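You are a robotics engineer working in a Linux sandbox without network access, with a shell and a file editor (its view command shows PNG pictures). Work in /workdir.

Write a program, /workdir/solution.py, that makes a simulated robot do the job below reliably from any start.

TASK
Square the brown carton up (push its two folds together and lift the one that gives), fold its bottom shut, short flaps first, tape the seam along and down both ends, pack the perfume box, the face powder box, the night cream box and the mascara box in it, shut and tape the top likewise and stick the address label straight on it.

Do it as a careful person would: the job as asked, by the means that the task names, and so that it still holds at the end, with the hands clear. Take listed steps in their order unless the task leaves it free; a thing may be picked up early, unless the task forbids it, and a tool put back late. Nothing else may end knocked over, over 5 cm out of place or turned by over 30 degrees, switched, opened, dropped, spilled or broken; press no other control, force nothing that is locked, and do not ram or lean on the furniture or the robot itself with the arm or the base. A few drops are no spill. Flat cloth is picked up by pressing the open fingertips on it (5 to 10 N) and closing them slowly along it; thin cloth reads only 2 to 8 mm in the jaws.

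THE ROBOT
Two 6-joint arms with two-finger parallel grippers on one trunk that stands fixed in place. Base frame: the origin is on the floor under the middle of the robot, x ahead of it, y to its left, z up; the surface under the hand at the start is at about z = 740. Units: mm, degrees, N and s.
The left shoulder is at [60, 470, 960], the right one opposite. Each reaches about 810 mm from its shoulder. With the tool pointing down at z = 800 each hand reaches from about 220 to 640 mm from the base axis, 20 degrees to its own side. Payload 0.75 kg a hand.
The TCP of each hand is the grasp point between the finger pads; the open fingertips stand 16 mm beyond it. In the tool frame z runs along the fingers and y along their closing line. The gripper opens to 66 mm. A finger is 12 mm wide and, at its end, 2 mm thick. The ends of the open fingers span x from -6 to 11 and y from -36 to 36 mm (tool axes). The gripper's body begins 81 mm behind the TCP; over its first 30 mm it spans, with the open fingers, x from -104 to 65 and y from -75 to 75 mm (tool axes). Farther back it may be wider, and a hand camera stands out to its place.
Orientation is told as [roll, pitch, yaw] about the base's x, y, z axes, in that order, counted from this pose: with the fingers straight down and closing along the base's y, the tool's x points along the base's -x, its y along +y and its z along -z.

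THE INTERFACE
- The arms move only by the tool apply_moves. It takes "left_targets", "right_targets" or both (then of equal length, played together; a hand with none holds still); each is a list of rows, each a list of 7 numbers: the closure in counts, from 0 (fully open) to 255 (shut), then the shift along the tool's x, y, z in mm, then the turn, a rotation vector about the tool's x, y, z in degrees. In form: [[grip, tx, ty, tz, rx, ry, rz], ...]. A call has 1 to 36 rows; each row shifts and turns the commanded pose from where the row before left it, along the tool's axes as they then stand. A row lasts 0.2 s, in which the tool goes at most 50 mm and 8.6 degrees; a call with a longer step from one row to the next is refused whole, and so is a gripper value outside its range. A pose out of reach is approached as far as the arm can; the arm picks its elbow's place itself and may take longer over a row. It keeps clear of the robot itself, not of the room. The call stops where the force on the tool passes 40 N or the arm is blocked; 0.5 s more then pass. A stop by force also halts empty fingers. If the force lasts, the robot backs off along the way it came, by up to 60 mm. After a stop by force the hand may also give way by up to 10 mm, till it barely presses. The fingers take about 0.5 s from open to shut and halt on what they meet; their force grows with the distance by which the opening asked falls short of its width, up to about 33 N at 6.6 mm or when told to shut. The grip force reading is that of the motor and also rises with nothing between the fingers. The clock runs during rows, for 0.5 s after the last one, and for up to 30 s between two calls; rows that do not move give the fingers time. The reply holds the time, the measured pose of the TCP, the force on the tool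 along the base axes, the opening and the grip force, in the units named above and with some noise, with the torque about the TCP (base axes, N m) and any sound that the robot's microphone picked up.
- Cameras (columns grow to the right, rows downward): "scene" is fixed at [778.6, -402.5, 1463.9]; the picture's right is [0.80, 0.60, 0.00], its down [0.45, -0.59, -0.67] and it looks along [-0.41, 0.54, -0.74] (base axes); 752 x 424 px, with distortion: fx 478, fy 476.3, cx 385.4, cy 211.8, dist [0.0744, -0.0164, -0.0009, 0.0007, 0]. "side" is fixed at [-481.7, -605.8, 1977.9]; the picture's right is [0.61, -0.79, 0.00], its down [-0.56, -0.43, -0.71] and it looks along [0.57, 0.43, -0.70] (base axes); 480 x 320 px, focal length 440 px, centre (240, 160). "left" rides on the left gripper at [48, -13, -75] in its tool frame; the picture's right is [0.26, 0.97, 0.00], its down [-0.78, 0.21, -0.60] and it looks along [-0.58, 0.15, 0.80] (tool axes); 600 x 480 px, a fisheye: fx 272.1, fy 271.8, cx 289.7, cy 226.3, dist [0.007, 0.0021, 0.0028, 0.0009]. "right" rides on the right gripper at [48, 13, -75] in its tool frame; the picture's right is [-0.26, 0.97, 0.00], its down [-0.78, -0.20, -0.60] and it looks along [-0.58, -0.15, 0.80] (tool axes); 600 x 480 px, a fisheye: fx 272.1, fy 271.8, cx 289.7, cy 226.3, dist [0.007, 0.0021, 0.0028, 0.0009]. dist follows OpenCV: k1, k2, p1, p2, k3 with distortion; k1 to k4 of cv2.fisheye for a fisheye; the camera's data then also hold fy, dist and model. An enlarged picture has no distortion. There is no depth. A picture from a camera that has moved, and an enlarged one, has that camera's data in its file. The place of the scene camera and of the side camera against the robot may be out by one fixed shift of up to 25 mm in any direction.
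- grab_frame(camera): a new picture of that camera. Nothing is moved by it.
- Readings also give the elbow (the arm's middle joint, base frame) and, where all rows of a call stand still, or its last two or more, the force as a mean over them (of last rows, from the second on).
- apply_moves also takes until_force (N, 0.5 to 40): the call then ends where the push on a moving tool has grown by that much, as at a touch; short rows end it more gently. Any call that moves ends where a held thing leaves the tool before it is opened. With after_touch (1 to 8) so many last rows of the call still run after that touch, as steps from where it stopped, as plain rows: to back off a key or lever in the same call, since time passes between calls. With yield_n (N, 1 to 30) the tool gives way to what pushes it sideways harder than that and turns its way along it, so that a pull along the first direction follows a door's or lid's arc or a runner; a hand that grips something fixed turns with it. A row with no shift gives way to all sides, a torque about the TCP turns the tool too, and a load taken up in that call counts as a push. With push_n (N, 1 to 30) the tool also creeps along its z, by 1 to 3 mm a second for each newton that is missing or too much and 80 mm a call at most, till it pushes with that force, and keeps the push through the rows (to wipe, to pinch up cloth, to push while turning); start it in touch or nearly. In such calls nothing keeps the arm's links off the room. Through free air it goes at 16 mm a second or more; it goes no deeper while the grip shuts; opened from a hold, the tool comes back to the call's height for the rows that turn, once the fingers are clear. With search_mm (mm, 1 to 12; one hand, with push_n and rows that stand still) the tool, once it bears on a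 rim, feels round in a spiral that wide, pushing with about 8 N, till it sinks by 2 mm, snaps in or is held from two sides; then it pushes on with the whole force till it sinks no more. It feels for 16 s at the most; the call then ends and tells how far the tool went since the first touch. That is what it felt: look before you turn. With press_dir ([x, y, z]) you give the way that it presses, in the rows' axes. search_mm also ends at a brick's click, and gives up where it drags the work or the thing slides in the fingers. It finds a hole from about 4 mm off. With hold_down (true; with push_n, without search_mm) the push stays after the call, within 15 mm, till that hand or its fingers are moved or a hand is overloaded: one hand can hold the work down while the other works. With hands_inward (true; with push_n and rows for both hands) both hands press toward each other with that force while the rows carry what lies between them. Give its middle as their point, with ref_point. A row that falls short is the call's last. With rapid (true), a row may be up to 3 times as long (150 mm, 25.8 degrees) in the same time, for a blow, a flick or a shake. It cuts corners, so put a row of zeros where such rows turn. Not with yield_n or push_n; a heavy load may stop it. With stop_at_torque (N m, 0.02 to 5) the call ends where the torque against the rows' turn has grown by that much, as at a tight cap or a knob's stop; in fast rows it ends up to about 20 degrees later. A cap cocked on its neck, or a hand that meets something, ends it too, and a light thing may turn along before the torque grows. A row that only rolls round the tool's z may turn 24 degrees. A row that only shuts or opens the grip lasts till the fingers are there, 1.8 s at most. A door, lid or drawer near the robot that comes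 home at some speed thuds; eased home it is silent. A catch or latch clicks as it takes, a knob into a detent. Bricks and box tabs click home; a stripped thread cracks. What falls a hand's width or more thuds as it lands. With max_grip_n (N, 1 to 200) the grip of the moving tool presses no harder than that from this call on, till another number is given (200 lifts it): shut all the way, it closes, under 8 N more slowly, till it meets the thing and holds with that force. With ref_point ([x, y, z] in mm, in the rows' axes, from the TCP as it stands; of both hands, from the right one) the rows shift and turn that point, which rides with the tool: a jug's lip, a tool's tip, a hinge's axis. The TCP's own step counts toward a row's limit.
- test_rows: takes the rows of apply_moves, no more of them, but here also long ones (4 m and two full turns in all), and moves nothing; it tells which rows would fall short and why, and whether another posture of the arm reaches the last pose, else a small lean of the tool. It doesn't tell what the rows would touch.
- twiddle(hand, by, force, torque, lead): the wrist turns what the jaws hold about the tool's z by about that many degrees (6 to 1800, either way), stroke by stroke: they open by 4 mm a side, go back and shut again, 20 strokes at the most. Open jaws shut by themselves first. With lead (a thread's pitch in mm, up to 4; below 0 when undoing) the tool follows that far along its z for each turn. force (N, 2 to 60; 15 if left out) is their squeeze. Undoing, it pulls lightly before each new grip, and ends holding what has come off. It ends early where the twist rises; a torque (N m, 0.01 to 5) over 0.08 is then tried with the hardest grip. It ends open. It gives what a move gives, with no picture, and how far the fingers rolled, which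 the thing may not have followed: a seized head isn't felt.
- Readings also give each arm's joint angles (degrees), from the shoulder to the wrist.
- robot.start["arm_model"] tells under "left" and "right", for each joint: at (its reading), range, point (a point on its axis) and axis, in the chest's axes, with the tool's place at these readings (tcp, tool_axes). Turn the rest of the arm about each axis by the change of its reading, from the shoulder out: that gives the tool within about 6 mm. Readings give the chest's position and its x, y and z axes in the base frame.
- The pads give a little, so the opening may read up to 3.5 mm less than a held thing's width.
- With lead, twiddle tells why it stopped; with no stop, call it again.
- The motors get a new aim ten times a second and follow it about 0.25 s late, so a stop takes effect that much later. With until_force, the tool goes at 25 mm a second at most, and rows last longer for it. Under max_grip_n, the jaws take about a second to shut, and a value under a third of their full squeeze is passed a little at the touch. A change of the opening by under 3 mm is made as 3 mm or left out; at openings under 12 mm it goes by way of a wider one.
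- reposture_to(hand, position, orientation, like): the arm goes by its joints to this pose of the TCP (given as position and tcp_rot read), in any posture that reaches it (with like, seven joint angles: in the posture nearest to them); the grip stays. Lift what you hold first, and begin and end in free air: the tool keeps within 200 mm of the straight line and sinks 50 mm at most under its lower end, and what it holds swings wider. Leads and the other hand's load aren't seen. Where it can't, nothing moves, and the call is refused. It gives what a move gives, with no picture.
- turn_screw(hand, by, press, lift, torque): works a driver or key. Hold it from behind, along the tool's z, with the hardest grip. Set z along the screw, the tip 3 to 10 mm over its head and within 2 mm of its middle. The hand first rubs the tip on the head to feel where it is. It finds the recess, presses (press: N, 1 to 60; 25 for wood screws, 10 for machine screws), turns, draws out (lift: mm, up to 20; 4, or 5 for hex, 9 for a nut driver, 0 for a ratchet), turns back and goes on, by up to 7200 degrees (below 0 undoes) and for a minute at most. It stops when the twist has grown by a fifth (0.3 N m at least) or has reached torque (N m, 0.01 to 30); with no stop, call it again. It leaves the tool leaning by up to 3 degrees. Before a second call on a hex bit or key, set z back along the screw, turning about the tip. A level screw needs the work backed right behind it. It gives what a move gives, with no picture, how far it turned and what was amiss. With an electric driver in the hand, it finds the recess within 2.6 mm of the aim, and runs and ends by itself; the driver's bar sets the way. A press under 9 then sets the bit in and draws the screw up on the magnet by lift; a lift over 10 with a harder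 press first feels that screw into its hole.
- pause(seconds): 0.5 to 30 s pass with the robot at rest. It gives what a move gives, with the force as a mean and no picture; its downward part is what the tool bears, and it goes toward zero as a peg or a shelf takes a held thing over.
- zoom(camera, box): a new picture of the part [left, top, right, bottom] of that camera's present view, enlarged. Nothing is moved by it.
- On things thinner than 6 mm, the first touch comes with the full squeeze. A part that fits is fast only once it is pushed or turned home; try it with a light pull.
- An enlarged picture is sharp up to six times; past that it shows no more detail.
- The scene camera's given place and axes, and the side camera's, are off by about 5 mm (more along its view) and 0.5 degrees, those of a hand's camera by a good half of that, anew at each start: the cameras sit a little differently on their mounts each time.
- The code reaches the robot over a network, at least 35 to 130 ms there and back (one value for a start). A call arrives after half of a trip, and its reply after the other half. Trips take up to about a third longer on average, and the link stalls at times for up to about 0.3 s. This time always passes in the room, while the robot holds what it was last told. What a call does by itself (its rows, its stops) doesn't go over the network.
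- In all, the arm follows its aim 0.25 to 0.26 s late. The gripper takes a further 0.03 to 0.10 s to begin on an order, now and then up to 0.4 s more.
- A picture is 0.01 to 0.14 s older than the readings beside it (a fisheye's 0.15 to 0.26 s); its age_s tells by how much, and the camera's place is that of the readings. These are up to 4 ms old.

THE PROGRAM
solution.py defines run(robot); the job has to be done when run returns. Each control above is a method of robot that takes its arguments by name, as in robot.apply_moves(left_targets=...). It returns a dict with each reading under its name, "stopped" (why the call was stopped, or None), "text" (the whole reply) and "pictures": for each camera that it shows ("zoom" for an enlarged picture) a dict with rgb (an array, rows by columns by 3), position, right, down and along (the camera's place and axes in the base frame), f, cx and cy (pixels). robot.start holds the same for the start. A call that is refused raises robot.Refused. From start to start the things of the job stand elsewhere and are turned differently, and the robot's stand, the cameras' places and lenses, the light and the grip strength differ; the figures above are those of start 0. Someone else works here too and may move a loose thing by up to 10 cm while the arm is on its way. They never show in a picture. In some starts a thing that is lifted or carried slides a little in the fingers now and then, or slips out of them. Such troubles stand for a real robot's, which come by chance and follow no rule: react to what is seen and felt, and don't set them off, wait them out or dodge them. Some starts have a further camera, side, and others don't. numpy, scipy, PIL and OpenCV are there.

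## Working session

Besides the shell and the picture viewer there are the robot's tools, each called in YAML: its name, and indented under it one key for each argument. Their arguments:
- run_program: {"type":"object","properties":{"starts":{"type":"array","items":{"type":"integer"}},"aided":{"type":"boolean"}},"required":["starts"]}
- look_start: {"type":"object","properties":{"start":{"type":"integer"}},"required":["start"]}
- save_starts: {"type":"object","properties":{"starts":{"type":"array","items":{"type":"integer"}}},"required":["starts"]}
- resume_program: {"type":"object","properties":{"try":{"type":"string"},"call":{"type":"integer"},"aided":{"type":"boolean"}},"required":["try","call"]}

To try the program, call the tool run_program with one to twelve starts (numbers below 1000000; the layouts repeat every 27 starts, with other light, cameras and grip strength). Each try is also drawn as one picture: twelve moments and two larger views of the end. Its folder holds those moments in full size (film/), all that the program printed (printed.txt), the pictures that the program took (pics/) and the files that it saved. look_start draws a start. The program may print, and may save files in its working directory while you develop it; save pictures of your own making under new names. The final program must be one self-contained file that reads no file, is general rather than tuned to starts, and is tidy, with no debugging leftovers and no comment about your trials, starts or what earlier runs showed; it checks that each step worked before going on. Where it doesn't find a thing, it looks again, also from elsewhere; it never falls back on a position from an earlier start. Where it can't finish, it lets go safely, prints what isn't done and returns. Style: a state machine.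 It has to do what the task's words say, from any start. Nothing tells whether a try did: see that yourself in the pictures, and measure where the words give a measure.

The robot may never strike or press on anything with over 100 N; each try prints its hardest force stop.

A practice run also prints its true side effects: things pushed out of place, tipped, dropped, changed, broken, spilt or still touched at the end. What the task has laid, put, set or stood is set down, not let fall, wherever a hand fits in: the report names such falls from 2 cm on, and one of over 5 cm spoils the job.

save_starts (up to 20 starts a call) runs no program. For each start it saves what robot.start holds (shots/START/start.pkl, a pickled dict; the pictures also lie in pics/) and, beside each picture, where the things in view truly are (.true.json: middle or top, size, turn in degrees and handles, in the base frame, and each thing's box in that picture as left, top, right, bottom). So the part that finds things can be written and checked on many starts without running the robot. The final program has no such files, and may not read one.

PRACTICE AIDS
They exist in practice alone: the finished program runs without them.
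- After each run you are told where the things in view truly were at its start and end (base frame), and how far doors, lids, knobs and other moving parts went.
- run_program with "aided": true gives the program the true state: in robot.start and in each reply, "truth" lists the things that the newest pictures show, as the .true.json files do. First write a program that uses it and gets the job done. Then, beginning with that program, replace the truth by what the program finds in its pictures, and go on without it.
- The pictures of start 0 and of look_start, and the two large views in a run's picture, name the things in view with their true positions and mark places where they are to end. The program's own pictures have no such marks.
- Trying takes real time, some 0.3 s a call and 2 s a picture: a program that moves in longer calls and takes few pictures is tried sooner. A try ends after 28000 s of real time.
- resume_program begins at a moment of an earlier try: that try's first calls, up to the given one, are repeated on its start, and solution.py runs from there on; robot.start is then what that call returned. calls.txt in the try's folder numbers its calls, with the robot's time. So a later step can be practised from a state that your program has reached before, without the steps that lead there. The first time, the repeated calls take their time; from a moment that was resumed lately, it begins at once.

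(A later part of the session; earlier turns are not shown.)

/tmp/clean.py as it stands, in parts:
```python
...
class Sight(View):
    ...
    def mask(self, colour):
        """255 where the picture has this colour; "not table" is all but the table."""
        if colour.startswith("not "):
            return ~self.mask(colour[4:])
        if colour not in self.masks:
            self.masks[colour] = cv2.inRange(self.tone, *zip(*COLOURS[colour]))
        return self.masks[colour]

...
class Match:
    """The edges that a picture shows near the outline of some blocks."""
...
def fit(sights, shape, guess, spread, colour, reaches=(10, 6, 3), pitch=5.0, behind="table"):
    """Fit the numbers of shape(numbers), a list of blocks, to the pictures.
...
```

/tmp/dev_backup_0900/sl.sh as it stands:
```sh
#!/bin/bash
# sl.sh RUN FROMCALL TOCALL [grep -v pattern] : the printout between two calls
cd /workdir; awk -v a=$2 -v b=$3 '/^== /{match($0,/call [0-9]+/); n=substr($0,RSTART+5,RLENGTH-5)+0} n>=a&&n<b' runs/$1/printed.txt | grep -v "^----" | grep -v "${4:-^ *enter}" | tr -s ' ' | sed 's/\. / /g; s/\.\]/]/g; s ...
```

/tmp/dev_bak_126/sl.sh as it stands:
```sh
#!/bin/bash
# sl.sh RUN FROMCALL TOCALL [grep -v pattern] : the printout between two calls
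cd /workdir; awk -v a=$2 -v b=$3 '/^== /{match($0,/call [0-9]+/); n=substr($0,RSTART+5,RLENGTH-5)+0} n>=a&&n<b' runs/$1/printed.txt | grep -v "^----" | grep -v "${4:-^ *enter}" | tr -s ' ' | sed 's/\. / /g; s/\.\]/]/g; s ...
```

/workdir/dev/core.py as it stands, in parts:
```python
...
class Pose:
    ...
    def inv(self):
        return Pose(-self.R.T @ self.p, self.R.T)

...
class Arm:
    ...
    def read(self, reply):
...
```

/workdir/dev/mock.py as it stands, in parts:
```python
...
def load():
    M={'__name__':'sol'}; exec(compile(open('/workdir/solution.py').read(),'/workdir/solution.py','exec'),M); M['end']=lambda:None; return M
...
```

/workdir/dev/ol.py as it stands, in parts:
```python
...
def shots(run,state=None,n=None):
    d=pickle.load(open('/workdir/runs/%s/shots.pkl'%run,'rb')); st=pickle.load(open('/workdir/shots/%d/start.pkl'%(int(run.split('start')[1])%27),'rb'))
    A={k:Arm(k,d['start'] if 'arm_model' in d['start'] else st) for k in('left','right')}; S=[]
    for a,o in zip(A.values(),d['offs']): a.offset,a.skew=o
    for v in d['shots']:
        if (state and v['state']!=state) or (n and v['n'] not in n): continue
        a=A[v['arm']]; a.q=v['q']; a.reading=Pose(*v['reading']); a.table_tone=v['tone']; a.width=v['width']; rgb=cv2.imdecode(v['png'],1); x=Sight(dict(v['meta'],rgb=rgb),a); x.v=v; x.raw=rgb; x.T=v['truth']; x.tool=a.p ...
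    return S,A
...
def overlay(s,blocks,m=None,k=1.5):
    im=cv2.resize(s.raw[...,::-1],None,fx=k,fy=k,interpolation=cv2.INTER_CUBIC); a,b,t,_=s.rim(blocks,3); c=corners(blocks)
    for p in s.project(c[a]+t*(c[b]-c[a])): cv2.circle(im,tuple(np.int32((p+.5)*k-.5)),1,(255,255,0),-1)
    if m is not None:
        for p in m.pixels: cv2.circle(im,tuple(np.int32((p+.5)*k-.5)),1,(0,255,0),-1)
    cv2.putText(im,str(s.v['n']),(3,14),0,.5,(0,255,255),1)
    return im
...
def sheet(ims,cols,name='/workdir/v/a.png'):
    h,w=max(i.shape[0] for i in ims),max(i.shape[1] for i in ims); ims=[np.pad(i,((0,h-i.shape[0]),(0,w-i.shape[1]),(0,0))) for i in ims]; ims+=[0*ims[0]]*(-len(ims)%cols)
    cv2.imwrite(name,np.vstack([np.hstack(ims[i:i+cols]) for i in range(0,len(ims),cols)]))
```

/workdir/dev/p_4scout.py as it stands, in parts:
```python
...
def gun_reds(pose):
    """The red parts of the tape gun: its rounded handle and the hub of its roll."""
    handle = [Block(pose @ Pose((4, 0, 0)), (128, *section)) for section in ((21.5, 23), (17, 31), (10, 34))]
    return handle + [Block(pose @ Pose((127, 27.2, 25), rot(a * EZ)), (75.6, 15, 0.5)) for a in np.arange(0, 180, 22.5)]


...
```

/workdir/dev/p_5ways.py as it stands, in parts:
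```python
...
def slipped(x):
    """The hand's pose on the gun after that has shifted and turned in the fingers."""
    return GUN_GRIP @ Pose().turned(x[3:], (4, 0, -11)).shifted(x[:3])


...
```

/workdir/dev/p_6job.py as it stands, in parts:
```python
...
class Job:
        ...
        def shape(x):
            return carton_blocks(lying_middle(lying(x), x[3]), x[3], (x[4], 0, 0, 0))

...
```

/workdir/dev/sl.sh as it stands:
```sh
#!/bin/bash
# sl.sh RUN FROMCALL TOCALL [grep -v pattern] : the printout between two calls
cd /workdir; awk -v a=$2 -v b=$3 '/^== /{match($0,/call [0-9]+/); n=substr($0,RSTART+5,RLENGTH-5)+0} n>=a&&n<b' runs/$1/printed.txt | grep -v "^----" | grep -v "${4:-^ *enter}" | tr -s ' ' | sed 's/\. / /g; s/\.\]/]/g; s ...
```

resume_program:
  try: "128_start167"
  call: 938
  aided: true

```text
start 167: the program ran to its end; ended at 2032 s after 247 calls; force stops 0; side effects: pc carton back top is still touched; pc carton front top is still touched; picture: runs/131_start167/film.png
truly, at the start (base frame, mm): brown carton middle [338.0, 12.0, 742.0], turned -67.0 degrees; perfume box middle [298.0, 293.0, 757.0], turned 179.0 degrees; brown carton inside top [301.0, -4.0, 813.0], turned -67.0 degrees; face powder box middle [318.0, -303.0, 752.0], turned 164.0 degrees; night cream box middle [384.0, 250.0, 758.0], turned 120.0 degrees; mascara box middle [550.0, 5.0, 751.0], turned -106.0 degrees; address label middle [456.0, -315.0, 815.0], turned -64.0 degrees; brown carton back wall middle [391.0, -118.0, 751.0], turned to 178.0 degrees (shut 90.0, open 0.0); brown carton back bottom flap middle [316.0, -149.0, 751.0], turned to 0.0 degrees (shut 90.0, open 0.0); brown carton back top flap middle [467.0, -86.0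, 751.0], turned to 0.0 degrees (shut 90.0, open 0.0); label feeder middle [513.0, -287.0, 777.0], turned -64.0 degrees; brown carton left wall middle [326.0, 39.0, 748.0], turned to 2.0 degrees (shut 90.0, open 0.0); brown carton left top flap middle [398.0, 69.0, 748.0], turned to 0.0 degrees (shut 90.0, open 0.0); brown carton front top flap middle [413.0, 43.0, 742.0], turned to 0.0 degrees (shut 90.0, open 0.0); brown carton left bottom flap middle [255.0, 10.0, 748.0], turned to 0.0 degrees (shut 90.0, open 0.0); brown carton front bottom flap middle [263.0, -20.0, 742.0], turned to 0.0 degrees (shut 90.0, open 0.0)
truly, at the end (base frame, mm): brown carton middle [335.0, 218.0, 787.0], turned 25.0 degrees; address label middle [456.0, -315.0, 815.0], turned -64.0 degrees; brown carton right top flap middle [425.0, 182.0, 829.0], turned to 90.0 degrees (shut 90.0, open 0.0); brown carton back top flap middle [381.0, 121.0, 833.0], turned to 90.3 degrees (shut 90.0, open 0.0); brown carton front top flap middle [350.0, 186.0, 833.0], turned to 90.3 degrees (shut 90.0, open 0.0); brown carton right wall middle [458.0, 197.0, 787.0], turned to 89.7 degrees (shut 90.0, open 0.0); red tape gun middle [599.0, 430.0, 769.0], turned 3.0 degrees; brown carton back wall middle [397.0, 88.0, 787.0], turned to 90.3 degrees (shut 90.0, open 0.0); brown carton left top flap middle [306.0, 125.0, 829.0], turned to 90.0 degrees (shut 90.0, open 0.0); brown carton left wall middle [274.0, 109.0, 787.0], turned to 89.7 degrees (shut 90.0, open 0.0); carton leaflet middle [738.0, 83.0, 873.0], turned -89.0 degrees
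truly, parts that move: brown carton back wall turns from 90 (shut) to 0 (open) degrees: 178 at the start, 90.2 to 178 on the way, 90.3 at the end; brown carton back bottom flap turns from 90 (shut) to 0 (open) degrees: 0 at the start, 0 to 0 on the way, 0 at the end; brown carton back top flap turns from 90 (shut) to 0 (open) degrees: 0 at the start, 0 to 90.3 on the way, 90.3 at the end; brown carton left wall turns from 90 (shut) to 0 (open) degrees: 2 at the start, 2 to 89.8 on the way, 89.7 at the end; brown carton left top flap turns from 90 (shut) to 0 (open) degrees: 0 at the start, 0 to 90 on the way, 90 at the end; brown carton front top flap turns from 90 (shut) to 0 (open) degrees: 0 at the start, 0 to 90.3 on the way, 90.3 at the end; brown carton left bottom flap turns from 90 (shut) to 0 (open) degrees: 0 at the start, 0 to 0 on the way, 0 at the end; brown carton front bottom flap turns from 90 (shut) to 0 (open) degrees: 0 at the start, 0 to 90 on the way, 90 at the end
3 w 19.4 zz -0.03 q (-3 -7 129 93 85 89)
   row k2 n6 slip (0 0 1 0 -2 -1) 94 w 19.4 zz -0.03 q (13 -13 138 105 69 76)
   row k2 n8 slip (0 0 1 0 -2 -1) 92 w 19.4 zz -0.03 q (34 -14 142 125 51 59)
   row k2 n12 slip (0 0 1 0 -2 -1) 94 w 19.4 zz -0.04 q (55 -9 140 157 41 28)
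   enter left 0 [-13.   4. 114.  83. 100. 102.] [ 7. 44. 82. -0. 52. 11.] 38
== end at take_gun (call 1185, 2032 s) 2 to do
------------------------------------------------------------------------------------------------------------------------------------------------------------------------------------------------------------------------------------------------------------------------------------------------------------------------------------------------------------------------------------------------------------------------------------------------------------------------------------------------------------------------------------------------------------------------------------------------------------------------------------------------------------------------------------------------------------------------------------------------------------------------------------------------------------------------------------------------------------------------------------------------------------------------------------------------------------------------------------------------------------------------------------------------------------------------------------------------------------------------------------------------------------------------------------------------------------------------------------------------------------------------------------------------------------------------------------------------------------------------------------------------------------------------------------------------------------------------------------------------------------------------------------------------------------------------------------------------------------------------------------------------------------------------------------------------------------------------------------------------------------------------------------------------------------------------------------------------------------------------------------------------------------------------------------------------------------------------------------------------------------------------------------------------------------------------------------------------------------------------------------------------------------------------------------
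```

```bash
cd /workdir; grep "row\|Err\|line" runs/131_start167/printed.txt | cut -c1-200
```

```text
   row k2 n1 slip (0 0 0 0 1 -2) 90 w 19.7 zz -1.00 q (7 27 118 2 36 10)
   row k2 n30 slip (0 0 3 0 -5 1) 93 w 19.2 zz -0.40 q (-17 35 119 71 74 -63)
   row k2 n60 slip (0 0 3 0 -6 1) 87 w 19.2 zz -0.01 q (-15 3 117 87 98 98)
   row k2 n6 slip (0 0 2 0 -6 1) 91 w 19.2 zz -0.04 q (-3 -7 129 93 85 89)
   row k2 n6 slip (0 0 3 0 -6 1) 89 w 19.2 zz -0.06 q (13 -13 137 103 68 79)
   row k2 n8 slip (0 0 3 0 -6 1) 89 w 19.2 zz -0.08 q (34 -15 141 121 49 62)
   row k2 n12 slip (0 0 3 0 -6 1) 89 w 19.2 zz -0.09 q (55 -11 139 153 36 31)
   row k1 n1 slip (0 0 0 0 1 -1) 92 w 19.4 zz -1.00 q (5 39 93 2 48 10)
   row k1 n15 slip (0 0 1 0 -4 1) 92 w 19.4 zz -0.41 q (-14 45 96 70 77 -50)
   row k1 n30 slip (0 0 1 0 -4 1) 88 w 19.4 zz -0.01 q (-15 2 118 87 98 98)
   row k1 n3 slip (0 0 1 0 -4 1) 92 w 19.4 zz -0.03 q (-3 -7 130 93 85 88)
   row k1 n3 slip (-1 0 2 0 -4 1) 92 w 19.4 zz -0.05 q (13 -14 138 104 68 78)
   row k1 n4 slip (-1 0 2 0 -4 0) 92 w 19.4 zz -0.07 q (34 -15 142 122 50 60)
   row k1 n6 slip (-1 0 2 0 -4 1) 91 w 19.4 zz -0.07 q (55 -10 140 154 38 29)
   row k4 n1 slip (0 0 0 0 1 0) 93 w 19.7 zz -1.00 q (6 39 93 2 49 9)
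   row k4 n60 slip (0 0 1 0 -4 0) 93 w 19.2 zz -0.40 q (-13 45 94 70 77 -49)
   row k4 n120 slip (0 0 5 0 -7 0) 82 w 18.9 zz -0.00 q (-15 3 116 87 99 99)
   row k4 n12 slip (-1 0 7 0 -8 0) 84 w 18.9 zz -0.05 q (-3 -6 128 92 85 89)
   row k4 n16 slip (0 0 5 0 -7 -1) 86 w 18.9 zz -0.07 q (13 -13 136 101 68 80)
   row k4 n16 slip (0 0 6 0 -7 0) 83 w 18.9 zz -0.10 q (34 -15 140 118 48 64)
   row k4 n24 slip (0 0 6 0 -8 0) 86 w 18.9 zz -0.12 q (54 -11 137 148 34 35)
   row k1 n1 slip (0 0 0 0 0 -1) 93 w 20.5 zz -1.00 q (5 45 80 2 55 8)
   row k1 n15 slip (-1 0 1 0 -1 -1) 90 w 20.2 zz -0.40 q (-12 48 90 70 78 -48)
   row k1 n30 slip (-1 0 1 0 -2 -1) 94 w 20.5 zz -0.00 q (-15 3 116 86 99 98)
   row k1 n3 slip (0 0 0 0 -2 -1) 90 w 20.5 zz -0.02 q (-3 -6 129 93 86 89)
   row k1 n3 slip (0 0 1 0 -2 0) 90 w 20.5 zz -0.03 q (13 -13 138 105 70 77)
   row k1 n4 slip (0 0 1 0 -2 0) 88 w 20.5 zz -0.04 q (34 -14 142 125 52 58)
   row k1 n6 slip (-1 0 1 0 -2 0) 90 w 20.5 zz -0.04 q (55 -9 140 157 42 28)
   row k2 n1 slip (0 0 0 0 1 -1) 88 w 19.7 zz -1.00 q (7 45 80 2 55 11)
   row k2 n30 slip (0 0 1 0 -2 0) 94 w 19.4 zz -0.40 q (-14 47 90 70 78 -47)
   row k2 n60 slip (0 0 1 0 -2 -1) 94 w 19.4 zz -0.00 q (-14 3 117 87 98 98)
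   row k2 n6 slip (0 0 1 0 -2 -1) 93 w 19.4 zz -0.03 q (-3 -7 129 93 85 89)
   row k2 n6 slip (0 0 1 0 -2 -1) 94 w 19.4 zz -0.03 q (13 -13 138 105 69 76)
   row k2 n8 slip (0 0 1 0 -2 -1) 92 w 19.4 zz -0.03 q (34 -14 142 125 51 59)
   row k2 n12 slip (0 0 1 0 -2 -1) 94 w 19.4 zz -0.04 q (55 -9 140 157 41 28)
```

```bash
cd /workdir; cat > /tmp/a.py <<'E'
import pickle,numpy as np
d=pickle.load(open('/workdir/runs/128_start167/shots.pkl','rb'))
print(d['offs'][0][0].round(1))
for v in d['shots']:
    if v['arm']=='left' and (960<v['n']<1012 or 1160<v['n']<1212 or 1385<v['n']<1415): print(v['n'],v['state'][:3],v['q'].round().astype(int),v['width'],end=' | ')
E
python3 /tmp/a.py; echo; W=150 dev/sl.sh 128_start167 1272 1420 "^ *enter\|G (-11" | head -50
```

```text
[ 1.1 -0.1 -0.2 -1.6 -0.2  1.4]
961 sta [ 56 -14 135 138  22  50] 19.7 | 968 sta [ 54  -1 142 161  39  23] 19.2 | 971 sta [ 54  -2 141 157  33  25] 19.7 | 974 sta [ 54  -3 140 155  28  24] 20.8 | 977 sta [ 55  -4 139 155  26  24] 21.1 | 980 sta [ 55  -6 137 151  23  27] 21.3 | 983 sta [ 54  -9 137 148  23  31] 21.3 | 986 sta [ 55 -11 135 142  18  39] 19.7 | 989 sta [ 55 -13 133 123  15  58] 18.9 | 992 sta [ 51 -12 128  79  16  99] 18.9 | 995 sta [ 50 -11 126  74  17 103] 18.9 | 998 sta [ 48 -10 126  76  20 103] 18.9 | 1005 run [ 42  -9 124  77  25 102] 18.9 | 1008 run [ 34  -5 121  79  34 101] 19.2 | 1011 run [ 25   0 119  88  44  95] 19.2 | 1163 sta [ 55  10 136 167  53  16] 19.4 | 1166 sta [ 54   9 135 164  48  14] 21.1 | 1169 sta [ 54   7 134 161  40  16] 21.3 | 1172 sta [ 54   5 133 159  37  18] 21.3 | 1175 sta [ 54   3 133 158  35  20] 21.6 | 1178 sta [ 54   1 131 153  30  24] 21.6 | 1181 sta [ 55  -1 130 151  27  30] 20.0 | 1184 sta [ 54  -4 127 138  21  42] 19.4 | 1187 sta [ 52  -4 126 135  19  46] 19.4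 | 1190 sta [ 52  -4 126 138  19  41] 19.4 | 1193 sta [ 51  -5 129 148  20  32] 19.2 | 1200 run [ 49  -4 129 147  22  37] 21.1 | 1203 run [ 37  -3 117  74  26 114] 21.1 | 1206 run [ 27   2 114  78  37 112] 21.3 | 1209 run [ 19   9 108  79  49 113] 21.6 | 1387 sta [ 56  -2 132 164  31  18] 20.2 | 1390 sta [ 55  -5 130 157  25  25] 19.2 | 1393 sta [ 53  -4 130 154  23  27] 19.2 | 1396 sta [ 52  -3 130 156  25  25] 19.2 | 1399 sta [ 52  -4 130 158  25  23] 19.2 | 1406 run [ 51  -2 130 155  27  33] 25.1 | 1409 run [ 44   0 128 137  32  52] 25.7 | 
== check_tape (call 1272, 2105 s)
 carton [382.6 128.1 33.6 90.3 89.1 90 88.7 90 ] 0.94 [0.3 0.2 0.2 0.3 1.4 3 1.4 3 ]
 true-seen [2.2 2.2 1.2] [-1.3 0.9 -0.4] ft=90 rt=90 rw=90
 tape 17 17 18 20 57 59 64 65 65 68 69 73 77 3 2 87 33 31 30 31
check_tape: the tape does not run all the way
 T [383 131 789] hd 33.2 up 1.00 ft=90 rt=90 snap
== back_off (call 1299, 2158 s)
== press_left_flap (call 1300, 2159 s)
 carton [382.8 128.1 33.6 90.4 88.4 90 87.8 90 ] 0.95 [0.3 0.2 0.2 0.3 1.5 3 1.5 3 ]
 true-seen [2.1 2.3 1.2] [-1.3 0.9 -0.3] ft=90 rt=90 rw=90
== shut_lid (call 1321, 2196 s)
 R held moved [8 -24 -0] [0 0 7] bt=90 ft=90 lt=90 lw=90 rt=90 l [2 2 -1] F[2 -4 -1] w0.0 r [-2 -1 1] F[5 3 13] w65.9
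 carton [382.3 128.8 33 90.3 90.8 90 89.2 90 ] 0.95 [0.3 0.2 0.2 0.3 2 3 2.5 3 ]
 true-seen [1.9 2.6 -0.4] [0 0 -0.1] bt=90 bw=90 ft=90 lt=90 lw=90 rt=90 rw=90
== take_gun (call 1340, 2237 s)
 gun [6.1 -7.4 1.1] 0.98
== start_tape (call 1354, 2262 s)
 G (-98 68 80 1 1) seen (-91 1 68 81) true (-78 5 60 83) F -0.1 1.2 w 19.2 slip (0 5 -15 4) 84
 G (-94 62 80 2 -4) seen (-85 -1 67 82) true (-70 4 60 85) F 0.5 -5.8 w 19.2 slip (-1 5 -14 3) 90 rip
 G (-82 62 80 2 -6) seen (-83 -1 68 81) true (-68 2 60 84) F 2.2 -8.1 w 19.2 slip (-1 5 -14 4) 85
== run_tape (call 1400, 2307 s)
 G (-60 62 78 2 -6) seen (-106 2 62 74) true (-106 -64 50 73) F 10.3 -5.9 w 25.1 slip (-1 5 -14 4) 50 snap
 G (-35 62 74 2 -6) seen (-99 -3 66 68) true (-104 -68 54 66) F 15.1 -7.3 w 25.7 slip (-1 5 -14 4) 50
 [1410 stop: stopped in row 4 (left hand): the arm was blocked; the commanded pose ]
run_tape: stopped in row 4 (left hand): the arm was blocked; the commanded pose is now the measured one
 T [382 132 787] hd 32.8 up 1.00 bt=90 bw=90 ft=90 lt=90 lw=90 rt=90 rw=90
== back_off (call 1413, 2324 s)
== put_gun_back (call 1415, 2326 s)
```

```bash
cd /workdir; cat > /tmp/a.py <<'E'
exec(open('/workdir/dev/ol.py').read())
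S,A=shots('128_start167',n=range(1005,1030)); S=[s for s in S if s.arm.name=='left']; ims=[]
for s in S[:8]:
    hand=s.tool; R=[]
    for turn,shift in product((-16,-22,-28,-34),(4,8,12)):
        x,share,e=fit([s],lambda x: gun_reds(hand@slipped(x).inv()),(0,0,shift,0,turn,1),(3,.7,3,1.2,6,4),"reddish",(10,6,3,2),4.,"not reddish")
        m=Match(s,gun_reds(hand@slipped(x).inv()),'reddish',2,4.,'not reddish'); R.append((round(share,2),x[[2,3,4,5]].round().tolist(),len(m.a),int(m.doubts),x,m))
    R.sort(key=lambda r:-r[0]); print(s.v['n'],*[r[:4] for r in R[:7:2]])
    im=overlay(s,gun_reds(hand@slipped(R[0][4]).inv()),R[0][5],.62); mk=cv2.resize(s.mask('reddish'),im.shape[1::-1]); im[...,0]=np.maximum(im[...,0],mk//2); ims.append(im)
sheet(ims,4)
E
python3 /tmp/a.py
```

```text
1005 (np.float64(0.88), [13.0, 0.0, -30.0, 1.0], 21, 0) (np.float64(0.74), [6.0, -0.0, -25.0, 0.0], 29, 7) (np.float64(0.74), [12.0, -0.0, -30.0, 1.0], 23, 5) (np.float64(0.72), [7.0, 0.0, -26.0, 0.0], 28, 10)
1008 (np.float64(0.56), [8.0, 0.0, -26.0, -1.0], 28, 19) (np.float64(0.46), [9.0, 0.0, -28.0, 3.0], 89, 177) (np.float64(0.44), [13.0, 0.0, -30.0, 2.0], 11, 14) (np.float64(0.4), [13.0, 0.0, -30.0, 1.0], 12, 16)
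1011 (np.float64(0.61), [9.0, 0.0, -23.0, 3.0], 20, 13) (np.float64(0.54), [9.0, 0.0, -24.0, 3.0], 20, 17) (np.float64(0.43), [5.0, 0.0, -22.0, 3.0], 14, 14) (np.float64(0.38), [12.0, 0.0, -35.0, 2.0], 7, 4)
1014 (np.float64(0.69), [7.0, -0.0, -21.0, 3.0], 30, 10) (np.float64(0.67), [9.0, 0.0, -37.0, 2.0], 10, 1) (np.float64(0.61), [9.0, 0.0, -22.0, 3.0], 22, 11) (np.float64(0.61), [9.0, 0.0, -22.0, 3.0], 22, 10)
1017 (np.float64(0.59), [7.0, 0.0, -20.0, 3.0], 19, 15) (np.float64(0.51), [8.0, 0.0, -20.0, 3.0], 19, 15) (np.float64(0.46), [9.0, 0.0, -21.0, 3.0], 18, 19) (np.float64(0.44), [4.0, -0.0, -31.0, 3.0], 105, 58)
1020 (np.float64(0.41), [7.0, -0.0, -23.0, 2.0], 16, 19) (np.float64(0.39), [3.0, -0.0, -33.0, 2.0], 45, 221) (np.float64(0.35), [9.0, 0.0, -24.0, 2.0], 15, 25) (np.float64(0.33), [5.0, -0.0, -23.0, 0.0], 14, 24)
1023 (np.float64(0.49), [7.0, 0.0, -23.0, 3.0], 19, 32) (np.float64(0.38), [5.0, -0.0, -22.0, 0.0], 16, 27) (np.float64(0.37), [8.0, 0.0, -25.0, 3.0], 13, 28) (np.float64(0.33), [10.0, 0.0, -26.0, 1.0], 49, 95)
1026 (np.float64(0.76), [11.0, 0.0, -29.0, 1.0], 37, 9) (np.float64(0.59), [5.0, 0.0, -25.0, 2.0], 22, 17) (np.float64(0.55), [5.0, -0.0, -24.0, 0.0], 26, 10) (np.float64(0.44), [7.0, -0.0, -23.0, 2.0], 18, 20)
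```

View /workdir/v/a.png

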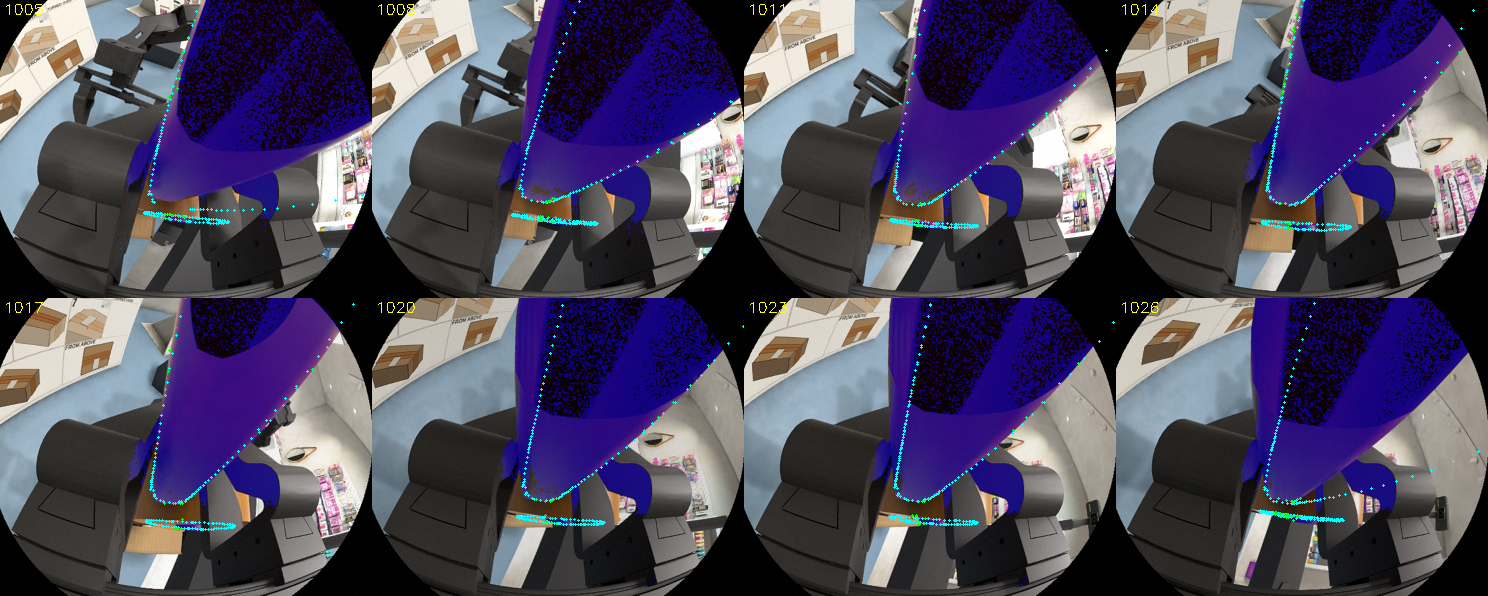

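```bash
cd /workdir; for r in runs/128_*; do echo $r $(grep -h " best" $r/printed.txt | head -1| cut -c1-30); grep -h -A1 "R held moved" $r/printed.txt | grep -v "^--" | tr -s ' ' | cut -c1-42 | paste -s; grep -h "pushed to\|draws" $r/printed.txt | tr -s ' ' | cut -c1-150; done; cat dev/mockjob.py dev/mj.sh; cat dev/mock.py | cut -c1-250
```

```text
runs/128_start135 best [395. 105. 24.] [80.
 R held moved [ 1. -2. 0.] [-0. -0. -3.] b	 carton [398.9 101.9 20.8 89.8 90.8 90.1 9	 R held moved [ 3. -2. -0.] [ 0. -0. -0.] 	 carton [396.9 99.3 23.6 90.3 90.7 90.2 90
runs/128_start149 best [365. 75. 22.] [46.
 R held moved [ 2. -3. 0.] [-0. -0. -1.] b	 carton [364.4 71.3 21.7 89.5 90.2 90. 90.	 R held moved [ 7. -3. -0.] [ 0. 0. -1.] b	 carton [371.2 72.8 21.5 90.4 91.5 90. 90.
runs/128_start154 best [395. 105. 24.] [20.
 R held moved [-3. 4. 0.] [-0. -0. -1.] bb	 carton [396.2 107. 22. 89.5 90.6 90. 91.7	 R held moved [ 1. 8. -0.] [ 0. -0. -0.] b	 carton [396.8 104. 21.7 90.5 90.8 90.2 90
 room -9 draws [ 25. 14. -15. -20. -33.] [[-117.0, 43.0, 0.0], [-125.0, 0.0, 0.0]] 6.905539206345816
 pushed to [ 530.9 -243.3 51.8]
runs/128_start157 best [395. 105. 24.] [72.
 R held moved [-3. 6. 0.] [-0. -0. -1.] bb	 carton [400.4 103.3 22.6 89.6 90.5 90.1 9	 R held moved [-3. 4. -0.] [-0. -0. 0.] bt	 carton [395.7 97.1 22.7 90.5 90.6 90.3 91
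runs/128_start160 best [385. 105. 24.] [110.
 R held moved [-3. -1. 0.] [ 0. -0. -3.] b	 carton [391.5 103.3 22. 89.7 90.3 90. 90.	 R held moved [-5. 1. -0.] [ 0. -0. 0.] bt	 carton [388.1 101.4 24.3 90.4 91.2 90.1 9
 room -10 draws [ 25. -5. -20. -39. -51. -81. -116.] [[15.0, -84.0, 0.0], [8.0, -44.0, 0.0]] 10
 pushed to [558. -52.7 84. ]
runs/128_start161 best [425. 90. 28.] [10.
 R held moved [ 2. -3. 0.] [ 0. -0. -3.] b	 carton [425.5 83.3 26.4 89.5 89.8 90. 91.	 R held moved [ 9. 0. -0.] [-0. -0. -0.] b	 carton [430.9 81.9 26. 91.4 91.7 90.2 91.
runs/128_start167 best [365. 150. 26.] [94.
 R held moved [-1. 1. 0.] [-0. -0. -3.] bb	 carton [371.3 142.6 23.8 89.7 90. 90. 90.	 R held moved [ 2. 3. -0.] [ 0. 0. -0.] bt	 carton [365. 150.2 25.8 90.3 90.4 90. 90.	 R held moved [ 9. -24. -0.] [-0. 0. 7.] b	 carton [382.2 128.3 33.4 90.1 90.4 90. 89	 R held moved [ 8. -24. -0.] [0. 0. 7.] bt	 carton [382.3 128.8 33. 90.3 90.8 90. 89.
runs/128_start173 best [365. 45. 22.] [ 42.
 R held moved [-3. 0. 0.] [-0. -0. -2.] bb	 carton [369.8 38.6 20.8 89.1 90.8 90. 91.
"""mock the job from a recorded survey with perception stubbed"""
import sys,os; sys.path.insert(0,'/workdir/dev'); import mock,time,pickle,numpy as np; os.makedirs('/tmp/mock',exist_ok=True); os.chdir('/tmp/mock')
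run=sys.argv[1]; n=int(run.split('start')[1])%27
M=mock.load(); G=M.__getitem__; r=mock.Mock(M,n); vec=G('vec')
O={}; exec(open('/workdir/dev/ol.py').read(),O); S,A=O['shots'](run,'survey')
flat=vec(list(map(float,[l for l in open('/workdir/runs/%s/printed.txt'%run) if l.startswith('flat')][0].split('[')[1].split(']')[0].split())))
def before(j):
    j.flat=flat; j.sights=S; j.room.blocks.update(things=None,poster=None); j.find_things(); j.state='clear'
    G('Box').fitted=lambda b,s:(b,1); M['packrep']=lambda *a:None; M['find_flat']=lambda s:(j.flat,0,1); M['turn_to_slit']=lambda s,p:p
    M['fit']=lambda s,shape,g,*a,**k:(vec(g),1,vec(g)*0); M['Sight']=lambda p,a:None
    G('Job').check_held=lambda *a:None; G('Job').check_flap=G('Job').check_gun=lambda *a:None
    exec(open('/workdir/dev/stubs.py').read(),M)
M['before']=before; M['snapshot']=lambda j:None; M['gunrep']=M['tell']=M['report']=M['check_carton']=lambda *a,**k:None; M['szoom']=lambda *a:None; M['after']=M['after'] if os.environ.get('AFTER') else lambda j:None; M['run'](r)
#!/bin/bash
# mj.sh run... : mock the current solution.py (checks that need physics are disabled); full output in /tmp/mock/RUN.txt
cd /workdir; mkdir -p /tmp/mock; cp solution.py /tmp/keep.py; sed -i 's/^\( *\)raise Trouble("\(the carton did not give\|a finger has\).*/\1pass/; s/if not 5 < closer < 24:/if False:/' solution.py
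printf '%s\n' "$@" | OMP_NUM_THREADS=1 xargs -P2 -I{} sh -c "timeout ${T:-500} python3 -u dev/mockjob.py {} > /tmp/mock/{}.txt 2>&1"; cp /tmp/keep.py solution.py
for r in "$@"; do echo "-- $r"; awk '/^== /{s=$2} /^== end/{print} /tight/{printf "%s%s;", s,$0} /^[a-z_]+: |Error|^  File/{print}' /tmp/mock/$r.txt | tr -s ' ' | cut -c1-420 | head -12; done
"""Kinematic stand-in for the robot: catches coding errors and unreachable poses. usage: mock.py START"""
import sys,pickle,json,glob,os,runpy,numpy as np
from scipy.spatial.transform import Rotation
def things(s):
    T={}
    for f in glob.glob('/workdir/shots/%d/pics/*.true.json'%s)+glob.glob('/workdir/runs/*_start%d/pics/00[0-9]_*.true.json'%s):
        for t in json.load(open(f))['things']: T.setdefault(t['name'],t)
    return T
class Mock:
    class Refused(Exception): pass
    def __init__(s,M,n):
        s.M=M; s.start=pickle.load(open('/workdir/shots/%d/start.pkl'%n,'rb')); s.truth=list(things(n).values()); s.start['truth']=s.truth
        s.arms={k:M['Arm'](k,s.start) for k in('left','right')}; s.t=0; s.calls=0; s.pics=0; s.held={k:0 for k in s.arms}
    def reply(s):
        r={'time_s':round(s.t,1),'stopped':None,'text':'','pictures':{}}; s.calls+=1
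        for k,a in s.arms.items():
            q=a.q_aim+a.sag(a.q_aim); P=a.fk(q)
            r.update({k+'_position':P.p.tolist(),k+'_tcp_rot':Rotation.from_matrix(P.R@s.M['TOOL_DOWN']).as_euler('xyz',degrees=True).tolist(),k+'_joint angles':np.insert(q,2,0).tolist(),
              k+'_width':max(s.held[k],66*(1-a.grip/255)),k+'_contact_force':[0,0,0],k+'_moment':[0,0,0],k+'_grasp_force':0})
        return r
    def apply_moves(s,left_targets=None,right_targets=None,**o):
        if left_targets and right_targets: assert len(left_targets)==len(right_targets)
        for k,rows in(('left',left_targets),('right',right_targets)):
            a=s.arms[k]
            for r in rows or []:
                assert len(rows)<=36 and 0<=r[0]<=255 and np.linalg.norm(r[1:4])<=50 and np.linalg.norm(r[4:])<=8.6,r
                a.aim=a.aim@s.M['Pose'](r[1:4],s.M['rot'](r[4:])); a.q_aim,miss=a.ik(a.aim,a.q_aim); a.grip=r[0]
                if miss>2 and not os.environ.get('QUIET'): print('MOCK: row falls short',k,round(miss),a.q_aim.round())
        s.t+=.2*len(left_targets or right_targets)+.6; return s.reply()
    def pause(s,seconds): assert seconds>=.5; s.t+=seconds; return s.reply()
    def reposture_to(s,hand,position,orientation,like):
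        a=s.arms[hand]; a.q_aim=np.delete(like,2); a.aim=a.fk(a.q_aim); s.t+=2; return s.reply()
    def grab_frame(s,camera): s.pics+=1; s.calls+=1; return {'pictures':{camera:s.start['pictures'][camera]},'truth':s.truth}
    def zoom(s,camera,box): s.pics+=1; s.calls+=1; return {'pictures':{'zoom':s.start['pictures'][camera]},'truth':s.truth}
def load():
    M={'__name__':'sol'}; exec(compile(open('/workdir/solution.py').read(),'/workdir/solution.py','exec'),M); M['end']=lambda:None; return M
if __name__=='__main__':
    os.makedirs('/tmp/mock',exist_ok=True); os.chdir('/tmp/mock')
    for n in map(int,sys.argv[1:]):
        M=load(); r=Mock(M,n); M['run'](r); print('mock',n,'time',round(r.t),'calls',r.calls,'pictures',r.pics)
```

```bash
cd /workdir; cat > /tmp/a.py <<'E'
import re,glob,numpy as np
V=lambda s:np.array(list(map(float,s.split('[')[1].split(']')[0].split())))
n=0
for f in sorted(glob.glob('runs/*/printed.txt')):
    run=f.split('/')[-2]
    if not 115<=int(run[:3])<=128: continue
    st=None;state=None;hist=[]
    for l in open(f):
        if l.startswith('=='): state=l.split()[1]
        if l.startswith('   best') and st is None: st=V(l)
        if l.startswith('   carton [') and st is not None:
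            d=(V(l)[:3]-st).round().astype(int); hist.append(state[:6]+str(d))
            if state=='shut_lid':
                n+=1
                if np.abs(d*(1,1,3)).max()>13: print(run,*hist[-5:])
print(n)
E
python3 /tmp/a.py
```

```text
120_start93 hold_s[2 4 1] shut_l[ 4 -7 -2] check_[44  8 -1] press_[44  8 -1] shut_l[43  9  0]
124_start100 pack[ 7 -4  1] crease[ 7 -4  1] fold_s[-2 -2  0] hold_s[-4 -3 -1] shut_l[-3 -5 -5]
128_start167 hold_s[0 0 0] shut_l[0 0 0] check_[-1  0  0] press_[-1  0  0] shut_l[ 17 -22   7]
128_start167 press_[-1  0  0] shut_l[ 17 -22   7] check_[ 18 -22   8] press_[ 18 -22   8] shut_l[ 17 -21   7]
83
```

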